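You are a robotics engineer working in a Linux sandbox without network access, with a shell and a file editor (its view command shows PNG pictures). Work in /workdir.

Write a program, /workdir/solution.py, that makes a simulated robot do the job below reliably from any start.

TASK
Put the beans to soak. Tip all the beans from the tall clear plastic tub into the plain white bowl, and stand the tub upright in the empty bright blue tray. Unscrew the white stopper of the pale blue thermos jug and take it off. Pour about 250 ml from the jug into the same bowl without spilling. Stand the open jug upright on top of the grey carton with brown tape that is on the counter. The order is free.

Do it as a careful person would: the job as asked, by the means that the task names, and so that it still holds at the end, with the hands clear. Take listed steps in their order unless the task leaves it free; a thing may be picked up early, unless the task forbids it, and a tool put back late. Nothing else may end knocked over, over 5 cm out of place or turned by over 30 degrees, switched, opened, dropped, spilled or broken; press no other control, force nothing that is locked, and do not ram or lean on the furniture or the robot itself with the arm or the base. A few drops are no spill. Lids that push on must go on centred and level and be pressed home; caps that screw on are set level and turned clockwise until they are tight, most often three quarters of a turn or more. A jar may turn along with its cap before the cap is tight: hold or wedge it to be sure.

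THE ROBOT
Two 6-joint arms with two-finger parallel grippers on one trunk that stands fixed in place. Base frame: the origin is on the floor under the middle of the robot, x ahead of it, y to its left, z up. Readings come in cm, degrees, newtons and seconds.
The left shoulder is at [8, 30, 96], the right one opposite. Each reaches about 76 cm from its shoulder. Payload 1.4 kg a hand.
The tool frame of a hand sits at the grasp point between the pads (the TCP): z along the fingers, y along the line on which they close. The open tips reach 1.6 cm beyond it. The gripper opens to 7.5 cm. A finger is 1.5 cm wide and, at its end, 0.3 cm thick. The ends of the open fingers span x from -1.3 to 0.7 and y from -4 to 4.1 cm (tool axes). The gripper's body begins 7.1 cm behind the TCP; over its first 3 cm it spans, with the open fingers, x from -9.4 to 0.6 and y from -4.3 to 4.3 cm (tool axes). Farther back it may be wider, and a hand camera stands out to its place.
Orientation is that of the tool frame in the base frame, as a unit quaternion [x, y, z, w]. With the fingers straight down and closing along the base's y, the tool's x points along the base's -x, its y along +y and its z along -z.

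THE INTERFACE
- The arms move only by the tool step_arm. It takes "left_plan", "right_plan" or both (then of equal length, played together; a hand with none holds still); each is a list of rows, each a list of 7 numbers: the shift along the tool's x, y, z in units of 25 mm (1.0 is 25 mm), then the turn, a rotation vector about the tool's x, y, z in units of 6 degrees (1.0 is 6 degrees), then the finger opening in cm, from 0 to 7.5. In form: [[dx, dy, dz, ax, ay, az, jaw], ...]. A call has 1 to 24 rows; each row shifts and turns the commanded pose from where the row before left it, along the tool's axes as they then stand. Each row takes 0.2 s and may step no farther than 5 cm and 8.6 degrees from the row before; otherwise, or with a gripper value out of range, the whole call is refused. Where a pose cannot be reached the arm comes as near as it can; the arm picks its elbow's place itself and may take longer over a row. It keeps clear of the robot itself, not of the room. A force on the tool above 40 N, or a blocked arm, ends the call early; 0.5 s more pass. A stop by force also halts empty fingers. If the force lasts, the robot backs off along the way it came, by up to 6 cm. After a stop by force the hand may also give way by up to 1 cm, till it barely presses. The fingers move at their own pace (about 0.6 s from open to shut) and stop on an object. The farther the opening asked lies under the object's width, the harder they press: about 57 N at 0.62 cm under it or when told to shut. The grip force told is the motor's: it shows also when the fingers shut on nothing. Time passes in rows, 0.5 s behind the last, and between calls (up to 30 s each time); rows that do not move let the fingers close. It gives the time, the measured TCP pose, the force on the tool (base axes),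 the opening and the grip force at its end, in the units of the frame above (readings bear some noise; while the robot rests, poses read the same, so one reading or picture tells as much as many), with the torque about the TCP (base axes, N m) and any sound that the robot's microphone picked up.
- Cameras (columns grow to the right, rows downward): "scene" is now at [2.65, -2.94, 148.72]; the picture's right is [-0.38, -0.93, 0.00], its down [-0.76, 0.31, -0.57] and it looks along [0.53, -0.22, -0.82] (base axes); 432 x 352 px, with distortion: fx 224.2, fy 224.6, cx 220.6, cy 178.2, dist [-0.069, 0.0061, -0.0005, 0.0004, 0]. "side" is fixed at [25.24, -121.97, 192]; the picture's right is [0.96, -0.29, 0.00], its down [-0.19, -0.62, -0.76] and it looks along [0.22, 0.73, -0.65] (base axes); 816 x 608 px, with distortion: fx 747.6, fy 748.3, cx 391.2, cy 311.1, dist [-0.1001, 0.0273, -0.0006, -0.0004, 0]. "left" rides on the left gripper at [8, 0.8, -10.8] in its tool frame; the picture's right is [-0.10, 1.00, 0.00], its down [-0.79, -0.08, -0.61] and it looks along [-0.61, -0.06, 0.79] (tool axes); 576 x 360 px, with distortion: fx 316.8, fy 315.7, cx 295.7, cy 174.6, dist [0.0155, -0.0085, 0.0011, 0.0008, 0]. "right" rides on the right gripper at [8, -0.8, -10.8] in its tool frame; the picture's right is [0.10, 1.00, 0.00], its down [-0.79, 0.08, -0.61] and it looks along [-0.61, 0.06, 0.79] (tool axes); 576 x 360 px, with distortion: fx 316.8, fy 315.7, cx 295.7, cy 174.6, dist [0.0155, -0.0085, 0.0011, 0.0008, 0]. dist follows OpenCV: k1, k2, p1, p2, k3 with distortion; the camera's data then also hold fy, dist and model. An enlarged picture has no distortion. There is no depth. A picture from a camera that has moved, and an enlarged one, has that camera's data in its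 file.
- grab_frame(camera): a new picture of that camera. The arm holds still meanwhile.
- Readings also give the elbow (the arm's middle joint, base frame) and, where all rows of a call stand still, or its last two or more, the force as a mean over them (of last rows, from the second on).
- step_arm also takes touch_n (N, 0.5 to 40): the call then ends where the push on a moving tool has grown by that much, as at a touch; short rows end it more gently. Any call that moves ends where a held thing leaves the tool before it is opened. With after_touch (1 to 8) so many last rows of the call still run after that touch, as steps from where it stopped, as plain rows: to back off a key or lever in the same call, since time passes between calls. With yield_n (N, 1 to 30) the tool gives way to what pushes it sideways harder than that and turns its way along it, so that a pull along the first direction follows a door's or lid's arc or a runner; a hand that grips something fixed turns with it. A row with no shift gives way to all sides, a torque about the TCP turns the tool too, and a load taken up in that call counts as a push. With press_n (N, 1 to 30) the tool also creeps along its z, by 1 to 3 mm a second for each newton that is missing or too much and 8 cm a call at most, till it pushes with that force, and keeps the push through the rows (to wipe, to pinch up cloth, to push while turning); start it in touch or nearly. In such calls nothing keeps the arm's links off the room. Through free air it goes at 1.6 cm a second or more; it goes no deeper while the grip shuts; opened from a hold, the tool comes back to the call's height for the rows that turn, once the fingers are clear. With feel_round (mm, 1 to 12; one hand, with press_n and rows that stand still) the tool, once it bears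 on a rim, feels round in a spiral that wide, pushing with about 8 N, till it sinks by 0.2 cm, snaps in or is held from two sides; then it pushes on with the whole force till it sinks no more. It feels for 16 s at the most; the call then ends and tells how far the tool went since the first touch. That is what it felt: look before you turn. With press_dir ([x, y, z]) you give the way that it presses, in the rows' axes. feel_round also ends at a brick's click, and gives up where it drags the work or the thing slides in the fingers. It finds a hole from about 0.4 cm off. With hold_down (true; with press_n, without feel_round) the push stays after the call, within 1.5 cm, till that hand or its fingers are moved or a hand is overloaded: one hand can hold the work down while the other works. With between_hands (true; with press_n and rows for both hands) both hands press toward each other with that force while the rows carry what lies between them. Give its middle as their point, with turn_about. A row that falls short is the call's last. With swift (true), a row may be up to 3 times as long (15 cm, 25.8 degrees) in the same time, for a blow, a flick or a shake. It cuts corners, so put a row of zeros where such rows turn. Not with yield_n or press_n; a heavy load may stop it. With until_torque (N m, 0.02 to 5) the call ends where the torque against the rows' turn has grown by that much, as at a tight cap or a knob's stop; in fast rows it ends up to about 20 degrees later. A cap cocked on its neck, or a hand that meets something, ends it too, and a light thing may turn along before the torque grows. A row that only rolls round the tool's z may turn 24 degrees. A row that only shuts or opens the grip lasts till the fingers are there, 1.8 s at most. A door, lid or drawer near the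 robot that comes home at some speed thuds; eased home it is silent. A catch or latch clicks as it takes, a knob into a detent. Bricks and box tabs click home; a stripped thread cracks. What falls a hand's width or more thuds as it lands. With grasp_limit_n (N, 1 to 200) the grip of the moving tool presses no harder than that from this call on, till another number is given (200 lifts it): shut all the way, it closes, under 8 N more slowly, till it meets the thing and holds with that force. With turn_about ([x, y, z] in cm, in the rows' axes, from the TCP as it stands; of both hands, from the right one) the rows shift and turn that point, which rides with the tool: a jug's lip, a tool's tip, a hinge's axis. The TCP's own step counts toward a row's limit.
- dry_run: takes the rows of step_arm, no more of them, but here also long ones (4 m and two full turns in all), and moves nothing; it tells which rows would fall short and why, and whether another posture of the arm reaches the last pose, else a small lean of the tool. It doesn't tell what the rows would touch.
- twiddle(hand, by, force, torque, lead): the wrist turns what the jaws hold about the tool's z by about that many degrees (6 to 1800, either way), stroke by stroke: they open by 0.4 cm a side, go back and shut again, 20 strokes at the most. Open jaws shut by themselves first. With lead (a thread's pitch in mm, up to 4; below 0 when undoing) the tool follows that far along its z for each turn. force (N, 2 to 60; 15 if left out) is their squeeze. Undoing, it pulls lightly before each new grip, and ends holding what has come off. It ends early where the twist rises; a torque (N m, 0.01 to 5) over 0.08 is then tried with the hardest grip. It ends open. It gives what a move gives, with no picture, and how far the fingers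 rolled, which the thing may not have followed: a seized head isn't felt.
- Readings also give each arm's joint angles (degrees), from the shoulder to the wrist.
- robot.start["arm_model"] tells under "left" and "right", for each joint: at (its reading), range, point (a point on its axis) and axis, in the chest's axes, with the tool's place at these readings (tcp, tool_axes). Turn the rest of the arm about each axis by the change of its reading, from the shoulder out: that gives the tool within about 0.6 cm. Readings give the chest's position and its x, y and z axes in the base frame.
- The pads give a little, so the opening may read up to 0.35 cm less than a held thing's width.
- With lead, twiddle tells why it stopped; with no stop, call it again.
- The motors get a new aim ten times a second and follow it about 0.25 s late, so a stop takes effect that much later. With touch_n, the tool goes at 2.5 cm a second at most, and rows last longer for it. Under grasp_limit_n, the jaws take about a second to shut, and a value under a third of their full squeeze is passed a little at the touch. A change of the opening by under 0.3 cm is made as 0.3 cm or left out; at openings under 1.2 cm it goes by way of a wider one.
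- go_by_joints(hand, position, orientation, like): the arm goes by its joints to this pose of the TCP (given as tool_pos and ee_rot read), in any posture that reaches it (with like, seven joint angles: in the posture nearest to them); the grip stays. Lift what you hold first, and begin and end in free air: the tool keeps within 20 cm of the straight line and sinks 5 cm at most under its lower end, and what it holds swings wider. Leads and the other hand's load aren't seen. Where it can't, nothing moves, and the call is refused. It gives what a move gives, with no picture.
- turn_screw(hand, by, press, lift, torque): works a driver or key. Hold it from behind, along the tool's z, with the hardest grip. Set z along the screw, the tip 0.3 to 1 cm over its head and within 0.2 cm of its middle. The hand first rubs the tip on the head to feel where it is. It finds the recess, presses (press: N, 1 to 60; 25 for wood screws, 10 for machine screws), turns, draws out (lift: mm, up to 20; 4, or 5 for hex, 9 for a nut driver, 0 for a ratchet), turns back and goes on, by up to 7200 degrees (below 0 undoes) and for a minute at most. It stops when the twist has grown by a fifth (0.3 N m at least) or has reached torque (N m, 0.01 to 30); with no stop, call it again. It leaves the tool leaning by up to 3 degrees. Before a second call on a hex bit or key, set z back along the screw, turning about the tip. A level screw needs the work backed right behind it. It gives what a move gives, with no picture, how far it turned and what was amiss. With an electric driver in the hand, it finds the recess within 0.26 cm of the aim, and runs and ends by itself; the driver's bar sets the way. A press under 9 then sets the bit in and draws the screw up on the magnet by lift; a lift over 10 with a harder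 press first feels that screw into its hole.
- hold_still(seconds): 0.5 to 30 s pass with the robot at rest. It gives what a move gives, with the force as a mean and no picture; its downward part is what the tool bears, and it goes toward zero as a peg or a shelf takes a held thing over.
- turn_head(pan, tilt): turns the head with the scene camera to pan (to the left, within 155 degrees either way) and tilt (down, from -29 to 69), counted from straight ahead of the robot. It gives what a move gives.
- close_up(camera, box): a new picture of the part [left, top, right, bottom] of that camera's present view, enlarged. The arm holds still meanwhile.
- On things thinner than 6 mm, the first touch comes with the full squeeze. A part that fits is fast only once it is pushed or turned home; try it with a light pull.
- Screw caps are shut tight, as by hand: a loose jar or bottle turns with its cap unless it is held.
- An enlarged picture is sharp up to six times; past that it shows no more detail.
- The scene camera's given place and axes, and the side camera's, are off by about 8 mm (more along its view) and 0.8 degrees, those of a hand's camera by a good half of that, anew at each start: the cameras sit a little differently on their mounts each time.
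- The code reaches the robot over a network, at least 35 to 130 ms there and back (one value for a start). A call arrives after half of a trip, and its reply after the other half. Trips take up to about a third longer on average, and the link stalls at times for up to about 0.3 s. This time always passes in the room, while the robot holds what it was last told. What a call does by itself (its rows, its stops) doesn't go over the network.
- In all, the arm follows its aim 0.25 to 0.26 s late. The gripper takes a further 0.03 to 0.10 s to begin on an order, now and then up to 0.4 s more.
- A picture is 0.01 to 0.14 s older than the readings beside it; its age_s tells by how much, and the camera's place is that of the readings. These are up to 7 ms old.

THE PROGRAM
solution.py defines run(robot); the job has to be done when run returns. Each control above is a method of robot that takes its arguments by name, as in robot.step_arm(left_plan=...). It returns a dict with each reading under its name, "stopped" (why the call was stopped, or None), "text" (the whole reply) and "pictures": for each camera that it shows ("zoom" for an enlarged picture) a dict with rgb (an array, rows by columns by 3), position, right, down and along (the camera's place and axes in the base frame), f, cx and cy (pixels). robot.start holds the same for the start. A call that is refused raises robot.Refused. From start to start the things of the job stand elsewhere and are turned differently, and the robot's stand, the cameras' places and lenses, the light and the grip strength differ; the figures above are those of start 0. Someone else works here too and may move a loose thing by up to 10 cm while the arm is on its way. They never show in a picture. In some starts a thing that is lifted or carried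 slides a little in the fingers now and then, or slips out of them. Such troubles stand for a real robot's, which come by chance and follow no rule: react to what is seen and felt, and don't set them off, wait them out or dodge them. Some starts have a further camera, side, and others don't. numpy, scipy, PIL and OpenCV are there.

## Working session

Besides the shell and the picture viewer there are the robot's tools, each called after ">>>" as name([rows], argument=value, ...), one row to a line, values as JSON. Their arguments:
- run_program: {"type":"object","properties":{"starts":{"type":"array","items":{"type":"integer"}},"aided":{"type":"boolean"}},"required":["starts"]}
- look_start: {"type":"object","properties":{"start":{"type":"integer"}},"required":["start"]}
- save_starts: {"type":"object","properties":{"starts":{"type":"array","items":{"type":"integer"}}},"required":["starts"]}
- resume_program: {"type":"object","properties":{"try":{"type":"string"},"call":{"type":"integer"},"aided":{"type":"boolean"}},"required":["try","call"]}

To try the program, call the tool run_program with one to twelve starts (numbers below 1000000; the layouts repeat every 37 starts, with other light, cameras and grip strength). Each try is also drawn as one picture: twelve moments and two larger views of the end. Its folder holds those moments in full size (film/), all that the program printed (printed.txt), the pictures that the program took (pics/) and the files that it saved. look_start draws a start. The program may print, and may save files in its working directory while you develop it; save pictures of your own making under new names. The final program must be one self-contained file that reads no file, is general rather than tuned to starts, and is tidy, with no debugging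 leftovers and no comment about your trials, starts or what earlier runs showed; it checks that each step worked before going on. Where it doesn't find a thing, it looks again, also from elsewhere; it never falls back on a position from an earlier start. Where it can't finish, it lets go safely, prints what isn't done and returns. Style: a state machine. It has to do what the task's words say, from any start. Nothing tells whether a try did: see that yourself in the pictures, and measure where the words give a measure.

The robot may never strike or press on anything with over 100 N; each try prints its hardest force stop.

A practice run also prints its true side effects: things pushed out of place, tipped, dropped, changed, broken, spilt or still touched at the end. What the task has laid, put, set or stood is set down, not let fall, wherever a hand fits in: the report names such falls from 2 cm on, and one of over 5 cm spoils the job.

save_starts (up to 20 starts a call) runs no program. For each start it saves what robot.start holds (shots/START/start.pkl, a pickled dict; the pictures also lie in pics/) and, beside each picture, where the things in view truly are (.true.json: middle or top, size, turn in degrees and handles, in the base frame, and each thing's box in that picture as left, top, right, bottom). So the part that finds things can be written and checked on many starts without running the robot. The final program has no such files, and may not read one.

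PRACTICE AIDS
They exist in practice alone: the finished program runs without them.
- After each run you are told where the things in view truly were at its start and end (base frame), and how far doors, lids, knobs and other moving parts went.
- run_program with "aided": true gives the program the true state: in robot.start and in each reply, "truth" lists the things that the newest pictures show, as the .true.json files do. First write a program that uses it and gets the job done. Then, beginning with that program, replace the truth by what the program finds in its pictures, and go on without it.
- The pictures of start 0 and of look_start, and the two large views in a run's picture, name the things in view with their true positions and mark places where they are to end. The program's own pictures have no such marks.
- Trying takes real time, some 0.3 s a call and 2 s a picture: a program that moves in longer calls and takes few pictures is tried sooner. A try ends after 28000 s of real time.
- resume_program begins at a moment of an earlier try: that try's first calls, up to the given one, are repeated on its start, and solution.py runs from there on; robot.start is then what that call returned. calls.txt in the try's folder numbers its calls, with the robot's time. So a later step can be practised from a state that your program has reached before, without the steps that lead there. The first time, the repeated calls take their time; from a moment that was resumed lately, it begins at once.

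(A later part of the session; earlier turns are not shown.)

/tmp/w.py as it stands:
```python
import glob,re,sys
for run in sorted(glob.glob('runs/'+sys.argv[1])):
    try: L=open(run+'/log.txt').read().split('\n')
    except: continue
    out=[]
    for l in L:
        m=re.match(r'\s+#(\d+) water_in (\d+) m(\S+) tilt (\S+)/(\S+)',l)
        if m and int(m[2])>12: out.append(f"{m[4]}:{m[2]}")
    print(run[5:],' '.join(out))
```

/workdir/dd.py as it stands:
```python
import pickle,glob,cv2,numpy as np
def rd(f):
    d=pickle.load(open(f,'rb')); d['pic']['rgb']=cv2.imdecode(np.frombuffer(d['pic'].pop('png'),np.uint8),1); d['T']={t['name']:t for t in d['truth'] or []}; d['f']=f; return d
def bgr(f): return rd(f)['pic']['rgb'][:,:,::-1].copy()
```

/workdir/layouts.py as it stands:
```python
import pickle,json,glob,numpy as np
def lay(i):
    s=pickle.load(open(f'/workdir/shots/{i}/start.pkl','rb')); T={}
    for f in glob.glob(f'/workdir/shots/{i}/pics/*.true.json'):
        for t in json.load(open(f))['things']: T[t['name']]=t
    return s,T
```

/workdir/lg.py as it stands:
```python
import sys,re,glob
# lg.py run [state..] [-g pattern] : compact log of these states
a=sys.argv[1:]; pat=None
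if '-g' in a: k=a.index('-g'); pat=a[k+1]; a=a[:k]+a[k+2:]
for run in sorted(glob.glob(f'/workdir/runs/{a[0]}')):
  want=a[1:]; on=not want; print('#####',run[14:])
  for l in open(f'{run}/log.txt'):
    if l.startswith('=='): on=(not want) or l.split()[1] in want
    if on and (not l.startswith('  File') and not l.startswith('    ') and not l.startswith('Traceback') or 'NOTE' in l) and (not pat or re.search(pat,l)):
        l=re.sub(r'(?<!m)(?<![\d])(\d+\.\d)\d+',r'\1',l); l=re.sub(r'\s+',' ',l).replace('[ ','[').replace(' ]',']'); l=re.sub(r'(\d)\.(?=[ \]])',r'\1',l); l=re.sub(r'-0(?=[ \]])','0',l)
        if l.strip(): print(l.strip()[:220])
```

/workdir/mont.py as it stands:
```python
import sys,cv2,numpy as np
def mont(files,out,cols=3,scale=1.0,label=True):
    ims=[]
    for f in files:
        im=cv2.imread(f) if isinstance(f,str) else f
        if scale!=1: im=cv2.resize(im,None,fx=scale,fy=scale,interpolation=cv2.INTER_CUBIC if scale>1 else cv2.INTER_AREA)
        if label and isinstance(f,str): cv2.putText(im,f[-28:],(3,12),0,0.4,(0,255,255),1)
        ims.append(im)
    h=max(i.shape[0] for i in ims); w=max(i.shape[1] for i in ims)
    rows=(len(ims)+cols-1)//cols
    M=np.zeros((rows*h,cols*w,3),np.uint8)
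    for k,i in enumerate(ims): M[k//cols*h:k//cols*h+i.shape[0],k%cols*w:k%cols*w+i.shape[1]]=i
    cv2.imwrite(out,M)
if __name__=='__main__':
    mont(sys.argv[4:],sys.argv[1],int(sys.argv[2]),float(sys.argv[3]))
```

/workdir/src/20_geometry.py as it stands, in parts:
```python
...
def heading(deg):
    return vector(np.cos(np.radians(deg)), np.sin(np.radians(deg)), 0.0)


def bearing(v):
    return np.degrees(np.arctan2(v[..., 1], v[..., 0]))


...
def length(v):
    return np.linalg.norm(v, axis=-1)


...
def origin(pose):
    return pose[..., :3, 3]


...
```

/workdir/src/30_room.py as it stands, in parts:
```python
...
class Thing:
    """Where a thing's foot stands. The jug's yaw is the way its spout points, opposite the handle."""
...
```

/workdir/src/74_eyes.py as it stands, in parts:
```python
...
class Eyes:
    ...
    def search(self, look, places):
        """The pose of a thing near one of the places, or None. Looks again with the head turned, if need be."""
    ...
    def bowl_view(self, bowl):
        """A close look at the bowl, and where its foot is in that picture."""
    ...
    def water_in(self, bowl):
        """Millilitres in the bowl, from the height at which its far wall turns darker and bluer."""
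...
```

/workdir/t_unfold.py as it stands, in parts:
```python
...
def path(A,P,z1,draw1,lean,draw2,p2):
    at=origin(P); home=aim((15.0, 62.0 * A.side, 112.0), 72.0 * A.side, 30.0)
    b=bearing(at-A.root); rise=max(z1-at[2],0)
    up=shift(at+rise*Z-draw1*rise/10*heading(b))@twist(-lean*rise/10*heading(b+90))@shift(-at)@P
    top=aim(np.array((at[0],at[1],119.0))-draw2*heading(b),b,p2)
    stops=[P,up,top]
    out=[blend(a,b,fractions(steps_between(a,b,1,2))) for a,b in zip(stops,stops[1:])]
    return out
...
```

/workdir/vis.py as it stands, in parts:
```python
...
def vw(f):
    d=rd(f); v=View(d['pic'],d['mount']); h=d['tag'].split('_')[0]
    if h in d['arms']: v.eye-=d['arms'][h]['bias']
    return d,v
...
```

```bash
cd /workdir && python lg.py '034_start63' unscrew -g 'rise|SETB|==|follow|glide at.*op 3' | cut -c1-170 | grep -v "op 7" | head -40; python lg.py '020_start7' unscrew -g 'rise|SETB' | cut -c1-170;  python lg.py '020_start5' unscrew -g 'rise|SETB' | cut -c1-170
```

```text
##### 034_start63
== unscrew 142 t151 real 506
[158 172] r follow at [44.5 17.6 110.3] err [0.5 0 -0.8] [-1 -2 -1] W 0.0 op 3.6 F 53
rise -0.3 holder [50.1 27.3 94.2] q [39 46 40 23 35 -18] jug [46.3, 20.5, 97.1] y64 t0 stopper [45.1, 17.9, 109.4] y109 t0
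[176 195] r follow at [45.1 17.5 111.1] err [0.5 0.2 -0.3] [0 -3 -1] W 0.0 op 3.7 F 53
rise 0.0 holder [50.1 27.3 94.2] q [39 47 38 23 36 -18] jug [46.5, 20.5, 97.2] y66 t1 stopper [45.6, 17.9, 109.6] y-160 t2
[193 217] r follow at [45.2 17.5 111.9] err [0.2 0.1 0.5] [1 -4 0] W 0.0 op 3.7 F 53
rise 0.8 holder [50.2 27.4 94.2] q [39 50 30 28 35 -19] jug [46.7, 20.5, 97.2] y67 t2 stopper [45.9, 17.8, 109.7] y-70 t2
[210 239] r follow at [45.5 17.6 113.3] err [0.3 -0.1 1.8] [2 -5 0] W 0.0 op 3.6 F 53
rise 2.1 holder [50.2 27.4 94.2] q [38 53 22 31 34 -19] jug [46.8, 20.5, 97.3] y68 t2 stopper [46.2, 17.8, 109.9] y21 t2
[212 241] r glide at [45.6 17.8 109.8] err [0.5 0.2 -3.2] [-3 1 1] W 0.0 op 3.6 F 54
rise -1.4 holder [50.2 27.5 94.2] q [41 44 44 22 46 -14] jug [47.0, 20.5, 97.3] y68 t3 stopper [46.5, 17.9, 109.9] y10 t3
[234 267] r follow at [45.7 17.4 112.5] err [0.1 -0.6 -0.4] [1 -5 -2] W 0.0 op 3.6 F 53
rise 1.9 holder [50.2 27.4 94.4] q [38 52 24 31 35 -19] jug [47.0, 20.4, 97.3] y69 t2 stopper [46.4, 17.5, 109.9] y99 t2
[236 269] r glide at [46.3 18 109.8] err [0.8 0 -4.3] [-4 1 0] W 0.0 op 3.6 F 53
rise -0.9 holder [50.2 27.5 94.2] q [40 49 33 29 46 -14] jug [47.3, 20.5, 97.4] y71 t4 stopper [47.1, 17.9, 110.1] y89 t4
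[254 292] r follow at [45.7 17.3 113.2] err [-0.7 -0.8 -0.2] [1 -5 -1] W 0.0 op 3.6 F 53
rise 2.1 holder [50.2 27.4 94.4] q [38 54 21 32 35 -19] jug [47.2, 20.3, 97.3] y71 t2 stopper [46.6, 17.4, 110.0] y177 t2
[256 294] r glide at [46.5 18 111.6] err [0.3 0 -3] [-3 0 1] W 0.0 op 3.6 F 53
rise 0.4 holder [50.2 27.6 94.2] q [40 53 23 33 45 -14] jug [47.5, 20.5, 97.4] y73 t4 stopper [47.5, 17.9, 110.2] y168 t4
[273 316] r follow at [45.2 17.1 113.3] err [-1.6 -0.9 -0.2] [2 -3 -1] W 0.0 op 3.7 F 53
rise 2.2 holder [50.2 27.4 94.4] q [38 53 21 31 33 -17] jug [47.2, 20.3, 97.2] y71 t0 stopper [46.2, 17.2, 111.4] y-103 t3
[275 319] r glide at [46.6 17.8 113.2] err [0 -0.1 -1.6] [-1 1 0] W 0.0 op 3.7 F 53
rise 2.1 holder [50.1 27.5 94.2] q [39 53 21 31 45 -10] jug [47.2, 20.4, 97.1] y72 t0 stopper [47.8, 17.8, 111.7] y-114 t5
[293 342] r follow at [44.5 17.2 114.3] err [-2.5 -0.9 1] [3 -4 1] W 0.0 op 4.1 F 52
rise 3.5 holder [50.2 27.5 94.3] q [38 53 22 28 33 -17] jug [47.5, 20.4, 97.1] y74 t0 stopper [46.8, 15.8, 111.7] y-10 t50
rise 2.7 holder [50.2 27.5 94.3] q [39 54 21 31 45 -11] jug [47.5, 20.4, 97.1] y74 t0 stopper [48.0, 16.3, 112.4] y-23 t48
##### 020_start7
rise -0.3 holder [49.9 19.4 95] q [34 29 57 39 40 -30] jug [44.4, 11.4, 97.1] y69 t1 stopper [43.4, 8.7, 109.4] y114 t1
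rise 0.6 holder [49.9 19.4 95] q [34 29 58 37 38 -32] jug [44.6, 11.4, 97.2] y71 t2 stopper [44.0, 8.7, 109.6] y-155 t2
rise 0.5 holder [49.9 19.3 95] q [33 31 54 39 38 -32] jug [44.8, 11.4, 97.3] y72 t3 stopper [44.4, 8.7, 109.8] y-65 t3
rise 0.6 holder [49.9 19.4 95] q [33 31 53 39 38 -31] jug [44.9, 11.4, 97.3] y73 t3 stopper [44.7, 8.7, 109.9] y25 t3
rise 1.5 holder [49.9 19.4 95.1] q [33 38 38 49 39 -32] jug [45.3, 11.3, 97.4] y75 t4 stopper [45.5, 8.7, 110.1] y114 t4
rise 0.7 holder [49.9 19.4 95.1] q [35 30 53 38 49 -23] jug [45.3, 11.3, 97.4] y76 t5 stopper [45.6, 8.7, 110.1] y104 t5
rise 2.3 holder [49.9 19.4 95.1] q [32 41 32 53 37 -33] jug [45.5, 11.3, 97.4] y77 t5 stopper [45.9, 8.7, 110.2] y-168 t5
rise -0.7 holder [49.9 19.3 95.1] q [34 32 51 41 48 -23] jug [45.6, 11.2, 97.5] y78 t5 stopper [46.1, 8.6, 110.3] y-180 t5
rise 3.3 holder [49.9 19.3 95.2] q [31 45 21 60 34 -31] jug [45.2, 11.2, 97.2] y76 t1 stopper [45.0, 8.3, 110.3] y-90 t10
rise 2.5 holder [49.9 19.3 95.2] q [33 33 46 42 45 -20] jug [45.2, 11.1, 97.2] y76 t1 stopper [46.6, 8.5, 113.0] y-103 t7
##### 020_start5
rise -0.5 holder [52.6 23.6 95] q [39 37 50 27 43 -19] jug [46.5, 17.1, 97.1] y59 t1 stopper [45.1, 14.6, 109.4] y99 t1
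rise -0.4 holder [52.6 23.5 95.1] q [39 38 47 28 43 -20] jug [46.6, 17.0, 97.2] y60 t2 stopper [45.5, 14.3, 109.6] y-178 t2
rise -0.5 holder [52.7 23.6 95] q [39 39 48 27 43 -21] jug [46.8, 17.0, 97.3] y61 t2 stopper [45.8, 14.4, 109.7] y-96 t2
rise -0.5 holder [52.7 23.6 95] q [38 41 41 32 42 -21] jug [47.1, 16.9, 97.3] y63 t3 stopper [46.3, 14.3, 109.9] y-14 t3
rise -0.6 holder [52.7 23.6 95.1] q [37 44 37 34 41 -21] jug [47.3, 16.8, 97.3] y64 t3 stopper [46.6, 14.1, 110.0] y68 t3
rise 1.4 holder [52.7 23.5 95.1] q [37 48 25 41 42 -22] jug [47.5, 16.6, 97.4] y66 t3 stopper [47.0, 13.9, 110.1] y149 t3
rise -0.8 holder [52.7 23.6 95.1] q [40 41 41 33 55 -15] jug [47.6, 16.6, 97.4] y67 t4 stopper [47.3, 13.9, 110.1] y138 t4
rise 1.9 holder [52.6 23.5 95.1] q [36 48 24 41 40 -21] jug [47.6, 16.5, 97.4] y68 t4 stopper [47.3, 13.8, 110.2] y-142 t4
rise -0.4 holder [52.6 23.6 95] q [38 41 38 35 52 -14] jug [47.8, 16.6, 97.4] y69 t5 stopper [47.8, 14.0, 110.3] y-153 t5
rise 3.7 holder [52.6 23.5 95.1] q [35 50 20 41 38 -20] jug [47.3, 16.7, 97.2] y66 t1 stopper [47.1, 12.8, 112.4] y-72 t5
rise 2.7 holder [52.6 23.5 95.1] q [38 48 23 40 52 -13] jug [47.3, 16.7, 97.2] y66 t1 stopper [48.7, 13.5, 112.9] y-84 t6
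```

```bash
cd /workdir && cat > /tmp/r2.py <<'E'
import glob,re,os,sys
for run in sorted(glob.glob('/workdir/runs/'+sys.argv[1])):
    p=run+'/log.txt'
    if not os.path.exists(p): continue
    out=[]; err=None
    for l in open(p):
        m=re.search(r' (follow|glide) at \[(.*?)\] err \[(.*?)\]',l)
        if m: err=[float(v) for v in m[3].split()]; kind=m[1]
        m=re.search(r'rise (-?[\d.]+) holder.*q \[(.*?)\] jug.*t(\d+) stopper \[.*?, .*?, ([\d.]+)\]',l)
        if m and float(m[4])<110.4 and kind=='follow': out.append('t%s(%.1f,%.1f)'%(m[3],err[0],err[1]))
    if out: print(os.path.basename(run)[:3],os.path.basename(run)[9:], ' '.join(out))
E
python /tmp/r2.py '0[123]*' | cut -c1-150; grep -l "drift" old/*/80_job.py | head -3
```

```text
020 0 t0(-0.3,0.2) t0(-0.0,0.4) t1(0.1,0.4) t1(0.1,0.2) t1(-0.3,-0.4) t1(-0.1,-0.0)
020 1 t1(0.6,-0.1) t1(0.7,0.0) t2(0.5,-0.0) t3(0.3,0.0) t4(0.7,-0.2) t5(0.4,-0.1)
020 11 t0(0.2,0.0) t0(0.1,0.4) t0(0.0,0.1) t1(0.1,0.0) t1(0.1,0.0) t1(0.1,0.0) t2(0.5,-0.0) t2(-0.5,0.2)
020 14 t0(0.3,0.3) t1(-0.1,0.5) t0(0.1,0.3) t0(0.1,0.2) t0(0.1,0.0) t0(0.3,0.1) t1(0.2,0.1)
020 2 t0(0.2,-0.0) t1(0.3,0.2) t1(0.3,0.1) t1(0.3,-0.2) t3(0.6,-0.4) t3(0.3,-0.3)
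020 29 t1(0.8,-0.2) t2(0.8,0.1) t3(0.4,0.1) t3(0.2,0.1) t6(0.5,0.1) t6(0.2,0.2)
020 3 t0(1.1,-0.6) t3(0.3,0.7) t2(0.3,0.1) t2(0.4,-0.0) t4(0.7,-0.2) t5(0.5,-0.2)
020 4 t0(0.0,-0.1) t0(-0.1,0.3) t0(0.1,0.0) t0(-0.1,-0.0) t1(0.3,0.0) t0(0.2,-0.1)
020 5 t1(0.3,0.0) t2(0.6,0.2) t2(0.5,-0.1) t3(0.2,-0.0) t3(0.1,0.0) t3(0.2,0.0) t4(0.1,-0.3)
020 7 t1(0.5,-0.0) t2(0.6,0.1) t3(0.4,-0.0) t3(0.3,-0.1) t4(0.7,-0.0) t5(0.6,-0.1) t1(-0.9,-0.1)
020 8 t0(-0.4,-0.3) t0(0.4,0.3) t0(0.0,-0.0) t0(-0.1,-0.1) t1(-0.2,-0.4) t1(-0.1,-0.5)
030 106 t0(-0.2,-0.1) t0(0.4,0.1) t0(0.1,-0.0) t0(0.2,0.2) t0(-0.1,-0.0) t0(-0.1,-0.0) t0(-0.1,-0.2)
030 110 t0(-0.2,-0.1) t0(-0.0,-0.1) t0(0.0,-0.0) t0(-0.0,-0.0) t0(0.1,-0.1) t0(0.1,-0.0)
030 80 t0(0.2,0.1) t0(0.0,0.3) t0(-0.1,0.1) t0(0.1,0.0) t1(0.1,-0.0) t1(0.1,0.0) t1(0.1,-0.1)
030 83 t0(1.2,-0.6) t0(-1.1,1.0) t0(0.1,0.2) t0(0.1,0.0) t0(0.1,-0.0) t0(0.2,0.0) t1(0.2,0.0)
030 86 t0(0.3,-0.3) t1(0.3,-0.0) t1(0.2,-0.0) t2(0.2,-0.1) t3(0.6,-0.3) t4(0.3,-0.1)
030 87 t0(0.2,0.2) t0(0.2,0.5) t0(0.2,0.0) t0(0.1,0.0) t1(0.5,-0.1) t2(0.4,-0.2)
030 89 t0(0.2,-0.2) t0(-0.5,0.3) t0(0.0,-0.1) t0(-0.0,-0.0) t0(-0.0,-0.0) t0(0.3,-0.0) t0(-0.2,0.0)
030 90 t0(0.7,-0.4) t1(-0.0,0.3) t1(-0.1,0.3) t1(0.0,-0.0) t2(-0.2,0.2) t3(0.5,-0.0) t2(-0.8,0.2)
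030 91 t1(0.4,-0.4) t1(-0.0,0.2) t1(-0.1,0.2) t1(-0.0,-0.0) t1(-0.0,0.0) t2(0.5,-0.2) t2(0.2,-0.1)
030 92 t0(0.1,0.2) t0(0.1,0.3) t1(0.2,0.0) t1(0.2,0.1) t2(0.8,-0.1) t3(0.3,0.4)
030 93 t0(-0.2,-0.0) t1(0.0,0.3) t0(-0.3,0.3) t1(-0.0,-0.1) t0(0.3,0.0) t0(0.1,0.0)
034 57 t0(0.1,0.1) t0(0.1,0.3) t0(0.1,0.1) t0(0.1,0.1) t0(0.0,-0.0) t2(0.5,0.1) t2(0.3,-0.0)
034 59 t0(-0.2,0.1) t0(0.3,0.2) t0(0.1,0.2) t0(-0.0,0.1) t1(0.2,0.1) t1(0.4,-0.1)
034 61 t0(0.0,-0.0) t0(-0.2,0.1) t0(-0.1,-0.1) t1(-0.1,0.0) t1(-0.0,0.0) t0(0.2,0.0) t0(0.2,0.0)
034 62 t1(-0.1,-0.2) t0(-0.1,-0.2) t0(-0.3,0.0) t0(-0.2,0.1) t1(0.4,-0.1) t1(0.2,-0.0)
034 63 t0(0.5,0.0) t1(0.5,0.2) t2(0.2,0.1) t2(0.3,-0.1) t2(0.1,-0.6) t2(-0.7,-0.8)
034 64 t0(0.2,0.1) t0(0.1,0.1) t0(-0.0,0.0) t0(0.1,0.0) t0(-0.1,-0.0) t0(0.2,-0.1) t0(0.1,0.0)
034 65 t0(0.4,0.2) t1(0.2,0.2) t1(0.3,0.0) t2(-0.0,0.1) t3(0.5,0.1) t3(-0.0,-0.2)
034 67 t0(0.2,0.1) t0(-0.0,0.3) t0(-0.1,0.1) t0(0.0,0.0) t0(0.1,-0.0) t1(0.3,0.0) t1(-0.1,0.0)
034 68 t0(0.0,-0.2) t0(-0.6,0.4) t0(-0.1,-0.0) t0(-0.0,0.0) t0(0.2,-0.1) t0(0.1,0.0)
034 71 t0(-1.0,-0.7) t0(0.8,0.8) t0(-0.1,0.1) t0(-0.1,0.1) t1(-0.0,-0.2) t1(-0.1,-0.2)
034 72 t1(0.8,-0.5) t0(-0.4,0.6) t0(0.1,0.2) t0(0.1,0.1) t1(0.4,-0.1) t2(0.2,0.1)
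old/v19/80_job.py
old/v20/80_job.py
old/v31/80_job.py
```

```bash
cd /workdir && ls old runs | tr '\n' ' ' | cut -c1-2500; echo; grep -n -A28 "def unscrew" old/v19/80_job.py | cut -c1-150; python lg.py '034_start65' unscrew -g 'rise|sight|follow' | cut -c1-175 | head -40
```

```text
old: 97_exp_b.py e2.py e3.py e4.py e5.py e6.py e7.py exp_head.txt kin.py motion0.py t1.py t2.py t3.py v19 v20 v30 v31  runs: 003_start0 004_start0 005_start0 006_start0 007_start1 007_start4 007_start5 007_start6 007_start7 007_start9 008_start0 009_start0 010_start0 011_start0 011_start1 011_start14 011_start21 012_start2 013_start0 014_start0 015_start0 016_start0 016_start1 016_start14 017_start1 017_start2 017_start4 018_start1 018_start2 018_start4 019_start1 019_start4 019_start5 020_start0 020_start1 020_start11 020_start14 020_start2 020_start21 020_start29 020_start3 020_start4 020_start5 020_start7 020_start8 021_start14 022_start14 023_start14 024_start14 025_start16 025_start2 025_start29 025_start36 025_start39 025_start53 025_start66 025_start7 026_start14 027_start14 028_start14 029_start14 030_start106 030_start110 030_start80 030_start83 030_start84 030_start86 030_start87 030_start89 030_start90 030_start91 030_start92 030_start93 031_start110 032_start91 033_start110 033_start80 033_start83 033_start87 033_start89 033_start91 034_start57 034_start59 034_start61 034_start62 034_start63 034_start64 034_start65 034_start67 034_start68 034_start71 034_start72 

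129:    def unscrew(self):
130-        """Turn the stopper stroke by stroke, pulling on it, until it comes up."""
131-        arm, jug = self.turner, self.things["jug"]
132-        pitch, first, last = plan_strokes(arm, jug.at, self.solids(arm, "jug") + solids_of("jug", jug)[3:])
133-        start, drift = (first + last) / 2, np.zeros(3)
134-        self.reach_for(arm, "knob", jug, knob_grasp(jug.at, start, pitch), WIDE_JAW)
135-        for _ in range(round(1100.0 / (last - first))):
136-            self.grip(arm, "knob")
137-            arm.relax()
138-            gripped, t = arm.pose, fractions(math.ceil((last - start) / 6.0))
139-            turning = shift(jug.at + scaled(t, drift + 2.5 * Z)) @ spin(Z, t * (last - start)) @ shift(-jug.at)
140-            arm.follow(turning @ gripped)
141-            if origin(arm.pose)[2] > origin(gripped)[2] + 1.3:
142-                arm.glide(shift(1.5 * Z) @ turning[-3] @ gripped, 0.5)
143-            self.check_grip(arm, "knob")
144-            if origin(arm.pose)[2] > origin(gripped)[2] + 2.6:
145-                stopper = shift(jug.at + (KNOB_TOP - STOPPER_HEIGHT) * Z)
146-                arm.load = Load(inverse(gripped) @ stopper, STOPPER_POINTS)
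147-                return self.stow_stopper
148-            drift += (origin(arm.pose) - origin(arm.goal)) * (1.0, 1.0, 0.0)
149-            start = first
150-            arm.relax(2)
151-            arm.release(WIDE_JAW)
152-            arm.glide(backed(knob_grasp(jug.at, last, pitch), 3.0, 1.5))
153-            arm.follow(backed(knob_grasp(jug.at, last + fractions(12) * (first - last), pitch), 3.0, 1.5))
154-            arm.glide(backed(knob_grasp(jug.at, first, pitch), 3.0, 0.3))
155-            self.close_in(arm, "knob", jug, knob_grasp(jug.at, first, pitch), [(0.0, 2.0)])
156-        raise Setback("the stopper does not come loose")
157-
##### 034_start65
#54 sight knob m0.57 off [-1 -0.4 1.9] rot [0 -3 1] bias [0 0 0] jug [41.8, 21.4, 97.1] y69 t0 stopper [40.7, 18.6, 109.3] y69 t0
#55 sight knob m0.58 off [-0.4 -0.3 0.8] rot [0 -4 2] bias [-0.2 -0.6 1.2] jug [41.8, 21.4, 97.1] y69 t0 stopper [40.7, 18.6, 109.3] y69 t0
#56 sight knob m0.50 off [-0.4 -0.1 -0.4] rot [1 -5 -2] bias [-0.1 -1.2 1.9] jug [41.8, 21.4, 97.1] y69 t0 stopper [40.7, 18.6, 109.3] y69 t0
#57 sight knob m0.53 off [-0.1 0 0] rot [1 -4 -2] bias [-0.3 -1.6 1.6] jug [41.8, 21.4, 97.1] y69 t0 stopper [40.7, 18.6, 109.3] y69 t0
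[129 137] r follow at [41.5 20.5 110.6] err [0.4 0.2 -0.6] [0 -2 -1] W 0.0 op 3.6 F 53
rise -0.2 holder [46.5 30.2 94.5] q [42 40 51 19 33 -19] jug [41.9, 21.4, 97.1] y69 t0 stopper [40.9, 18.7, 109.4] y114 t0
[135 146] r follow at [38.6 19.3 112.7] err [0.1 -0.2 0.2] [0 0 0] W 0.0 op 7.4 F 0
#58 sight knob m0.49 off [0 0.4 0.2] rot [3 -3 1] bias [-0.3 -1.7 1.6] jug [41.8, 21.4, 97.1] y69 t0 stopper [40.8, 18.6, 109.3] y113 t0
#59 sight knob m0.39 off [0.1 -0.2 -0.1] rot [3 -4 1] bias [-0.4 -1.3 1.7] jug [41.8, 21.4, 97.1] y69 t0 stopper [40.8, 18.6, 109.3] y113 t0
[144 157] r follow at [41.8 20.4 111.2] err [0.2 0.2 -0.3] [0 -2 0] W 0.0 op 3.6 F 53
rise 0.1 holder [46.6 30.3 94.4] q [42 41 48 21 34 -19] jug [42.1, 21.4, 97.2] y70 t1 stopper [41.3, 18.7, 109.6] y-155 t1
[150 165] r follow at [38.6 19.1 112.7] err [0.1 -0.4 0.2] [0 0 0] W 0.0 op 7.5 F 0
#60 sight knob m0.48 off [0 0.2 0.2] rot [4 -5 1] bias [-0.3 -1.4 1.7] jug [41.9, 21.4, 97.1] y69 t0 stopper [40.9, 18.7, 109.4] y-156 t0
#61 sight knob m0.42 off [0.3 -0.1 0.1] rot [5 -6 -1] bias [-0.3 -1.2 1.9] jug [41.9, 21.4, 97.1] y69 t0 stopper [40.9, 18.7, 109.4] y-156 t0
#62 sight knob m0.40 off [-0.4 -0.2 -0.4] rot [3 -5 -2] bias [0.1 -1.3 1.9] jug [41.9, 21.4, 97.1] y69 t0 stopper [40.9, 18.7, 109.4] y-156 t0
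[161 178] r follow at [41.9 21 111.2] err [0.3 0 -0.3] [0 -2 0] W 0.0 op 3.6 F 54
rise 0.0 holder [46.5 30.4 94.4] q [42 43 45 22 34 -19] jug [42.2, 21.5, 97.2] y71 t1 stopper [41.4, 18.9, 109.7] y-65 t1
[167 187] r follow at [38.5 19.2 112.7] err [0.1 -0.3 0.2] [0 0 0] W 0.0 op 7.5 F 0
#63 sight knob m0.49 off [0.2 0.3 0.4] rot [4 -5 1] bias [-0.3 -1.5 1.5] jug [42.0, 21.5, 97.1] y70 t0 stopper [41.0, 18.7, 109.5] y-66 t0
#64 sight knob m0.42 off [0.2 -0.2 0.1] rot [5 -7 1] bias [-0.2 -1.2 1.9] jug [42.0, 21.5, 97.1] y70 t0 stopper [41.0, 18.7, 109.5] y-66 t0
[176 199] r follow at [42.2 20.5 111.1] err [0 0.1 -0.3] [0 -2 0] W 0.0 op 3.6 F 53
rise 0.0 holder [46.6 30.4 94.4] q [41 45 40 25 33 -19] jug [42.4, 21.6, 97.2] y72 t2 stopper [41.9, 18.9, 109.9] y27 t2
[182 207] r follow at [38.5 19.3 112.8] err [0 -0.2 0.2] [0 0 0] W 0.0 op 7.5 F 0
#65 sight knob m0.46 off [-0.1 0.2 0.1] rot [4 -9 1] bias [0 -1.4 2] jug [42.1, 21.5, 97.1] y71 t0 stopper [41.1, 18.7, 109.6] y25 t0
#66 sight knob m0.41 off [0.3 -0.2 0] rot [5 -9 0] bias [0 -1.2 2.1] jug [42.1, 21.5, 97.1] y71 t0 stopper [41.1, 18.7, 109.6] y25 t0
[191 219] r follow at [42.6 20.6 112] err [0.5 0.1 -1.5] [-2 -1 -1] W 0.0 op 3.6 F 53
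rise 0.7 holder [46.6 30.5 94.5] q [41 52 23 36 34 -19] jug [42.7, 21.5, 97.3] y74 t3 stopper [42.6, 18.9, 110.0] y116 t3
[197 227] r follow at [38.5 19.2 112.9] err [0 -0.3 0.3] [0 0 0] W 0.0 op 7.4 F 0
#67 sight knob m0.47 off [0 0.1 0.1] rot [5 -10 -1] bias [0.2 -1.3 2.1] jug [42.3, 21.5, 97.1] y72 t0 stopper [41.3, 18.7, 109.7] y114 t0
#68 sight knob m0.39 off [0.2 -0.2 0] rot [5 -11 1] bias [0.2 -1.2 2.2] jug [42.3, 21.5, 97.1] y72 t0 stopper [41.3, 18.7, 109.7] y114 t0
[205 238] r follow at [42.7 20.3 111.6] err [0 -0.2 -1.9] [-2 -1 -1] W 0.0 op 3.6 F 53
rise 0.2 holder [46.6 30.5 94.5] q [41 51 25 35 33 -18] jug [42.9, 21.5, 97.3] y75 t3 stopper [42.8, 18.8, 110.1] y-155 t3
[211 247] r follow at [38.5 19.2 112.9] err [0 -0.3 0.3] [0 0 0] W 0.0 op 7.4 F 0
#69 sight knob m0.41 off [-0.4 0 0] rot [4 -10 0] bias [0.4 -1.4 2.2] jug [42.4, 21.5, 97.1] y73 t0 stopper [41.6, 18.6, 109.8] y-157 t0
#70 sight knob m0.32 off [0.3 -0.2 0] rot [2 -1 0] bias [0.1 -1.4 2.1] jug [42.4, 21.5, 97.1] y73 t0 stopper [41.6, 18.6, 109.8] y-157 t0
[220 258] r follow at [42.2 20.3 113.7] err [-0.3 -0.1 0.2] [0 0 -1] W 0.0 op 3.6 F 53
rise 2.7 holder [46.6 30.5 94.5] q [40 51 22 34 32 -16] jug [42.5, 21.5, 97.1] y74 t0 stopper [42.1, 18.8, 112.3] y-65 t4
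rise 2.9 holder [46.6 30.5 94.5] q [42 39 44 22 44 -10] jug [42.5, 21.5, 97.1] y74 t0 stopper [42.8, 18.8, 112.3] y-77 t4
```

```bash
cd /workdir && cat src/72_models.py | sed -n '100,176p'; cat ed.py; python /tmp/w.py '03[04]*' | cut -c1-200
```

```text
    return np.concatenate([strokes(line, 1.2) for line in lines])


def tray_outline(eye):
    rims = [corners(np.add(TRAY_SIZE, grown), height) for grown, height in ((0.3, 7.1), (-2.1, 7.4))]
    return np.concatenate([strokes([0.9 * a + 0.1 * b, 0.1 * a + 0.9 * b], 1.0)
                           for rim in rims for a, b in zip(rim, rim[1:])])


@dataclass
class Part:
    """An outline to be fitted, the point that it is turned about, and the least match that counts."""
    outline: callable
    middle: np.ndarray
    least_match: float


@dataclass
class Look(Part):
    """How a whole thing looks: its size, and where it has which colour (a round thing with x towards the eye)."""
    reach: float
    patches: dict = None
    boxy: bool = False


@dataclass
class Hold(Part):
    """A part that a hand takes, and how."""
    thing: str
    jaw: float          # the opening on the way in
    slack: float        # how near the grasp the hand has to come
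    openings: tuple     # those of a good grip
    way_out: tuple      # steps back and up
    squeeze: float = FULL_SQUEEZE


BY_KNOB = Hold(top_outline, 24.0 * Z, 0.27, "jug", WIDE_JAW, 0.5, (2.7, 4.2), ((2.5, 0.5), (5.0, 3.0)))
BY_HANDLE = Hold(handle_outline, np.array(BAR) + Z, 0.3, "jug", HANDLE_JAW, 1.0, (1.0, 2.4), ((4.5, 0.0), (9.0, 1.0)))
BY_SIDES = Hold(tub_outline, 5.5 * Z, 0.3, "tub", WIDE_JAW, 0.45, (5.2, 7.7), ((3.5, 1.0), (5.0, 8.0)), 45.0)
LOOKS = {
    "jug": Look(jug_outline, 13.0 * Z, 0.4, 19.0,
                {"pale blue": vector(*grid([5.0], [-4.0, 0.0, 4.0], [4.0, 9.0, 14.0, 18.0]))}),
    "bowl": Look(bowl_outline, BOWL_HEIGHT * Z, 0.6, 14.0, {"white": ring(7.8, BOWL_HEIGHT)}),
    "tray": Look(tray_outline, 7.0 * Z, 0.6, 24.0,
                 {"bright blue": vector(*grid([-10.0, 0.0, 10.0], [-14.0, -5.0, 5.0, 14.0], [7.5]))}, True),
    "carton": Look(carton_outline, 8.0 * Z, 0.42, 20.0,
                   {"tape": vector(np.linspace(-11.0, 11.0, 9), 0.0, 9.0),
                    "light grey": vector(*grid([-10.0, -6.0, 6.0, 10.0], [-5.0, 5.0], [9.0]))}, True),
    "tub": Look(tub_outline, 5.5 * Z, 0.55, 11.0, {"milky": vector(*grid([2.5], [-1.7, 0.0, 1.7], [2.0, 6.0, 10.0]))}),
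}
OPEN_JUG = replace(LOOKS["jug"], outline=open_jug_outline)
HELD_JUG = replace(LOOKS["jug"], outline=held_jug_outline, least_match=0.36)
JUG_OUTLINES = (jug_outline, open_jug_outline)
JUG_MOUTH = Look(mouth_outline, JUG_LIP[2] * Z, 0.6, 7.0)
TUB_TOP = Look(tub_top_outline, 8.0 * Z, 0.62, 14.0)

# log(blue / red), log(green / red) and log(brightness), and how far each may be off
COLOURS = {
    "pale blue": ((0.16, 0.13, 5.1), (0.1, 0.09, 0.5)),
    "white": ((0.0, 0.0, 5.5), (0.09, 0.08, 0.25)),
    "bright blue": ((0.78, 0.49, 5.0), (0.25, 0.18, 0.6)),
    "tape": ((-0.75, -0.19, 4.9), (0.22, 0.1, 0.4)),
    "light grey": ((0.02, 0.03, 5.35), (0.09, 0.08, 0.35)),
    "milky": ((-0.05, -0.04, 4.85), (0.12, 0.1, 0.3)),
    "beans": ((-0.75, -0.7, 3.8), (0.25, 0.25, 0.5)),
    "counter": ((-0.43, -0.41, 4.5), (0.2, 0.18, 0.7)),
}


def likeness(view, colour):
    """How much each pixel is like the colour, from 0 to 1."""
    red, green, blue = np.moveaxis(np.log(cv2.GaussianBlur(view.rgb, (0, 0), 0.8) + 5.0), -1, 0)
    tones = np.dstack([blue - red, green - red, (red + green + blue) / 3.0])
    middle, spread = COLOURS[colour]
    return np.exp(-0.5 * length((tones - middle) / spread) ** 2).astype(np.float32)


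import glob
def sub(f,a,b):
    p=glob.glob(f'/workdir/src/{f}_*.py')[0]; s=open(p).read(); assert s.count(a)==1,(f,a,s.count(a)); open(p,'w').write(s.replace(a,b))
030_start106 93.5:32 94.5:65 95.5:103 96.5:129 96.9:165 97.3:193 97.7:210 98.1:232 60.0:250
030_start110 94.8:25 95.8:44 96.8:73 97.8:107 98.8:139 99.2:165 99.6:193 100.0:214 100.4:236 60.0:265
030_start80 90.9:32 91.9:70 92.9:110 93.9:150 94.3:180 94.7:214 60.0:241
030_start83 96.1:36 97.1:55 98.1:86 99.1:122 99.5:161 99.9:180 100.3:201 100.7:223 101.1:232 101.5:246 60.0:280
030_start84 
030_start86 92.2:18 93.5:44 94.5:83 95.5:122 95.9:157 96.3:184 96.7:210 97.1:227 97.5:246 60.0:270
030_start87 93.5:40 94.5:65 95.5:110 96.5:146 96.9:176 97.3:201 97.7:227 60.0:250
030_start89 93.5:27 94.5:55 95.5:89 96.5:119 96.9:146 97.3:180 97.7:205 98.1:227 60.0:250
030_start90 90.9:32 91.9:68 92.9:103 93.9:146 94.3:176 94.7:214 60.0:241
030_start91 94.8:28 95.8:46 96.8:81 97.8:113 98.2:150 98.6:161 99.0:197 99.4:205 99.8:236 60.0:246
030_start92 92.2:46 93.2:75 94.2:116 94.6:154 95.0:193 95.4:214 95.8:236 60.0:265
030_start93 93.5:13 94.8:42 95.8:81 96.8:107 97.8:143 98.2:184 98.6:210 99.0:223 99.4:246 60.0:275
034_start57 98.7:30 99.7:63 100.7:98 101.7:126 102.1:161 102.5:180 102.9:205 103.3:223 60.0:246
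034_start59 
034_start61 92.2:20 93.5:42 94.5:78 95.5:110 96.5:150 96.9:188 97.3:214 60.0:246
034_start62 93.5:18 94.8:49 95.8:81 96.8:116 97.2:154 97.6:173 98.0:197 98.4:214 98.8:227 60.0:260
034_start63 92.2:23 93.2:58 94.2:98 95.2:143 95.6:184 96.0:205 96.4:232 60.0:270
034_start64 92.2:23 93.2:51 94.2:86 95.2:119 95.6:154 96.0:184 96.4:210 96.8:223 60.0:246
034_start65 92.2:36 93.2:60 94.2:95 95.2:136 95.6:165 96.0:193 96.4:218 60.0:260
034_start67 96.1:18 97.4:42 98.4:73 99.4:116 99.8:146 100.2:173 100.6:201 101.0:218 60.0:255
034_start68 96.1:38 97.1:68 98.1:103 99.1:136 99.5:165 99.9:193 100.3:218 60.0:236
034_start71 92.2:25 93.2:53 94.2:95 95.2:126 95.6:157 96.0:184 96.4:214 60.0:223
034_start72 97.4:40 98.4:73 99.4:103 100.4:139 100.8:161 101.2:188 101.6:205 102.0:218 102.4:232 60.0:275
```

```bash
cd /workdir && cat t_water.py | head -50; cat vis.py; ls runs/034_start72/data | tr '\n' ' ' | cut -c1-3000
```

```text
from vis import *
import sys
for run in sys.argv[1:]:
  fs=sorted(glob.glob(f'runs/{run}/data/*water*'))
  d,v=vw(fs[0]); P0=shift(d['things']['bowl'][0])
  P,m=v.fit(bowl_outline,P0,(1,1,0,0,0,0),8.5*Z); print(run,m,origin(P)-origin(P0))
  for f in fs[:37]:
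    d,v=vw(f)
    if 'beans' in d['tag']: continue
    hs=np.arange(0,8,.05); rs=np.arange(2.5,9.2,.05)
    S=np.array([v.match(P@shift(scaled(hs,Z)),hoop(r,0,.3),1.0) for r in rs])
    S[:,hs>7.3]=0
    i,j=np.unravel_index(np.argmax(S),S.shape); o=f'{rs[i]:.2f} {hs[j]:.2f} m{S[i,j]:.2f}'
    S[abs(rs-rs[i])<.5]=0; i,j=np.unravel_index(np.argmax(S),S.shape)
    print(f[-13:-10],'t%s'%d['T'].get('thermos jug',{}).get('tilt'),o,f'| {rs[i]:.2f} {hs[j]:.2f} m{S[i,j]:.2f}',end='\n' if int(f[-13:-10])%3==1 else '    ')
import glob,pickle,cv2,numpy as np,time
np.set_printoptions(precision=2,suppress=True,linewidth=200)
src=''.join(open(f).read() for n in (10,20,30,40,50,70,72,74,95) for f in glob.glob(f'/workdir/src/{n}_*.py'))
exec(compile(src,'all','exec'))
from dd import rd
from mont import mont
from layouts import lay
def draw(view,items,s=1,dots=False):
    im=cv2.resize(np.clip(view.rgb,0,255).astype(np.uint8)[:,:,::-1],None,fx=s,fy=s,interpolation=cv2.INTER_CUBIC).copy()
    for pose,model,col in items:
        o=model(carried(inverse(pose),view.eye[None])[0]) if callable(model) else model
        a,b=[(view.pixels(carried(pose,o[:,k]))+.5)*s-.5 for k in (0,1)]
        for p,q in zip(a,b):
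            p,q=p+(q-p)*.25,p+(q-p)*.75
            if abs(p).max()<5000: cv2.line(im,tuple(np.round(p*16).astype(int)),tuple(np.round(q*16).astype(int)),col,1,cv2.LINE_AA,4)
    return im
def label(im,t):
    cv2.putText(im,t,(3,14),0,.45,(0,0,0),3); cv2.putText(im,t,(3,14),0,.45,(0,255,255),1); return im
def vw(f):
    d=rd(f); v=View(d['pic'],d['mount']); h=d['tag'].split('_')[0]
    if h in d['arms']: v.eye-=d['arms'][h]['bias']
    return d,v
def ff(run,*ns): return [glob.glob(f'/workdir/runs/{run}/data/{n:03d}_*')[0] for n in ns]
def world(run,n=None):
    """things and eyes as charted in the survey of that run"""
    fs=sorted(glob.glob(f'/workdir/runs/{run}/data/*wide*'))
    for f in fs:
        d,v=vw(f)
        if d['things']: break
    e=Eyes.__new__(Eyes); e.wide=v; e.face=lambda p:None
    th={n:Thing(*t) for n,t in d['things'].items()}; e.chart(th); return th,e
def room(th,e,*skip): return [s for n,t in th.items() if n not in skip for s in solids_of(n,t)]+e.clutter
001_wide.pkl 002_zoom_jug.pkl 003_zoom_jug.pkl 004_zoom_jug.pkl 005_wide.pkl 006_zoom_bowl.pkl 007_zoom_bowl.pkl 008_zoom_bowl.pkl 009_wide.pkl 010_zoom_tray.pkl 011_zoom_tray.pkl 012_zoom_tray.pkl 013_wide.pkl 014_zoom_carton.pkl 015_zoom_carton.pkl 016_zoom_carton.pkl 017_wide.pkl 018_zoom_tub.pkl 019_zoom_tub.pkl 020_zoom_tub.pkl 021_wide.pkl 022_wide.pkl 023_zoom_jug.pkl 024_wide.pkl 025_zoom_jug.pkl 026_zoom_jug.pkl 027_zoom_jug.pkl 028_left_knob.pkl 029_left_knob.pkl 030_left_knob.pkl 031_wide.pkl 032_zoom_jug.pkl 033_zoom_jug.pkl 034_zoom_jug.pkl 035_zoom_jug.pkl 036_is_open.pkl 037_zoom_bowl.pkl 038_zoom_tray.pkl 039_zoom_tub.pkl 040_zoom_carton.pkl 041_wide.pkl 042_zoom_carton.pkl 043_zoom_carton.pkl 044_zoom_carton.pkl 045_zoom_jug.pkl 046_wide.pkl 047_zoom_jug.pkl 048_zoom_jug.pkl 049_zoom_jug.pkl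 050_left_handle.pkl 051_left_handle.pkl 052_left_handle.pkl 053_right_knob.pkl 054_right_knob.pkl 055_right_knob.pkl 056_right_knob.pkl 057_right_knob.pkl 058_right_knob.pkl 059_right_knob.pkl 060_right_knob.pkl 061_right_knob.pkl 062_right_knob.pkl 063_right_knob.pkl 064_right_knob.pkl 065_right_knob.pkl 066_right_knob.pkl 067_right_knob.pkl 068_right_knob.pkl 069_right_knob.pkl 070_is_open.pkl 071_zoom_bowl.pkl 072_zoom_carton.pkl 073_wide.pkl 074_zoom_carton.pkl 075_zoom_carton.pkl 076_zoom_carton.pkl 077_zoom_jug.pkl 078_zoom_bowl.pkl 079_zoom_jug.pkl 080_zoom_bowl.pkl 081_zoom_bowl.pkl 082_water_in.pkl 083_water_in.pkl 084_water_in.pkl 085_zoom_jug.pkl 086_zoom_jug.pkl 087_zoom_jug.pkl 088_zoom_jug.pkl 089_zoom_jug.pkl 090_zoom_jug.pkl 091_water_in.pkl 092_water_in.pkl 093_water_in.pkl 094_water_in.pkl 095_water_in.pkl 096_water_in.pkl 097_water_in.pkl 098_water_in.pkl 099_water_in.pkl 100_water_in.pkl 101_water_in.pkl 102_water_in.pkl 103_water_in.pkl 104_water_in.pkl 105_water_in.pkl 106_water_in.pkl 107_water_in.pkl 108_water_in.pkl 109_water_in.pkl 110_water_in.pkl 111_water_in.pkl 112_zoom_jug.pkl 113_zoom_jug.pkl 114_zoom_jug.pkl 115_zoom_carton.pkl 116_wide.pkl 117_zoom_carton.pkl 118_zoom_carton.pkl 119_zoom_carton.pkl 120_wide.pkl 121_zoom_jug.pkl 122_zoom_jug.pkl 123_zoom_jug.pkl 124_zoom_bowl.pkl 125_zoom_tray.pkl 126_zoom_tub.pkl 127_wide.pkl 128_zoom_tub.pkl 129_zoom_tub.pkl 130_zoom_tub.pkl 131_zoom_tub.pkl 132_wide.pkl 133_zoom_tub.pkl 134_zoom_tub.pkl 135_zoom_tub.pkl 136_right_tub.pkl 137_right_tub.pkl 138_right_tub.pkl 139_right_tub.pkl 140_right_tub.pkl 141_zoom_bowl.pkl 142_wide.pkl 143_zoom_bowl.pkl 144_zoom_bowl.pkl 145_zoom_bowl.pkl 146_right_tub.pkl 147_beans_in_tub.pkl 148_zoom_tray.pkl 149_right_tub.pkl 150_zoom_tray.pkl 151_wide.pkl 152_zoom_tray.pkl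 153_zoom_tray.pkl 154_zoom_tray.pkl 155_beans_in_bowl.pkl 156_zoom_tub.pkl 
```

```bash
cd /workdir && cat > /tmp/w2.py <<'E'
import sys; sys.path.insert(0,'/workdir')
from vis import *
import re
class E(Eyes):
    def __init__(s): pass
    def close_up(s,*a): return s.v
e=E()
for run in sorted(glob.glob('/workdir/runs/'+sys.argv[1])):
    fs=sorted(glob.glob(run+'/data/*.pkl')); w=[i for i,f in enumerate(fs) if 'water_in' in f]
    if not w: continue
    out=[]; seen=set()
    for f in [fs[i] for i in w[-3:]]+[f for f in fs[w[-1]+1:] if 'zoom_bowl' in f]:
        d,v=vw(f); e.v=v
        if 'tub' not in d['things'] and 'water' not in f: 
            pass
        b=Thing(*d['things']['bowl'])
        if 'zoom' in f and length(origin(d['guess'])-b.at)>3: continue
        try: x=e.water_in(b); foot=e.bowl_view(b)[1]
        except Setback: continue
        out.append('%s%d[t%d %.2f]'%('w' if 'water' in f else 'z',x,d['t'],(foot-b.at)@heading(bearing(b.at-v.eye))))
    print(run[14:],' '.join(out))
E
python /tmp/w2.py '034*'
```

```text
034_start57 w205[t345 0.11] w222[t346 0.12] w245[t354 0.11] z250[t403 0.12] z250[t442 -0.08]
034_start61 w188[t380 -0.02] w213[t381 -0.01] w245[t389 0.01] z245[t436 0.03] z245[t475 0.03]
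034_start62 w213[t421 0.23] w227[t422 0.22] w260[t431 0.17] z255[t485 0.12] z260[t520 0.14]
034_start63 w205[t415 0.61] w231[t416 0.60] w270[t425 0.60] z265[t484 0.64] z265[t522 0.66]
034_start64 w209[t399 -0.01] w222[t400 -0.01] w245[t408 0.00] z241[t455 0.01] z245[t488 -0.02] z245[t488 -0.02]
034_start65 w192[t330 0.04] w218[t332 0.03] w260[t340 0.04] z241[t390 0.07] z265[t425 -0.01]
034_start67 w200[t433 0.23] w218[t434 0.26] w255[t442 0.27] z255[t493 0.28] z255[t530 0.29]
034_start68 w192[t321 -0.14] w218[t322 -0.14] w236[t330 -0.12] z227[t390 -0.07] z227[t428 -0.08]
034_start71 w184[t413 0.06] w213[t414 0.05] w222[t423 0.09] z222[t490 0.10] z222[t527 0.10]
034_start72 w218[t334 -0.03] w231[t335 -0.04] w275[t343 0.00] z255[t396 0.00] z0[t429 -0.06] z0[t429 -0.07]
```

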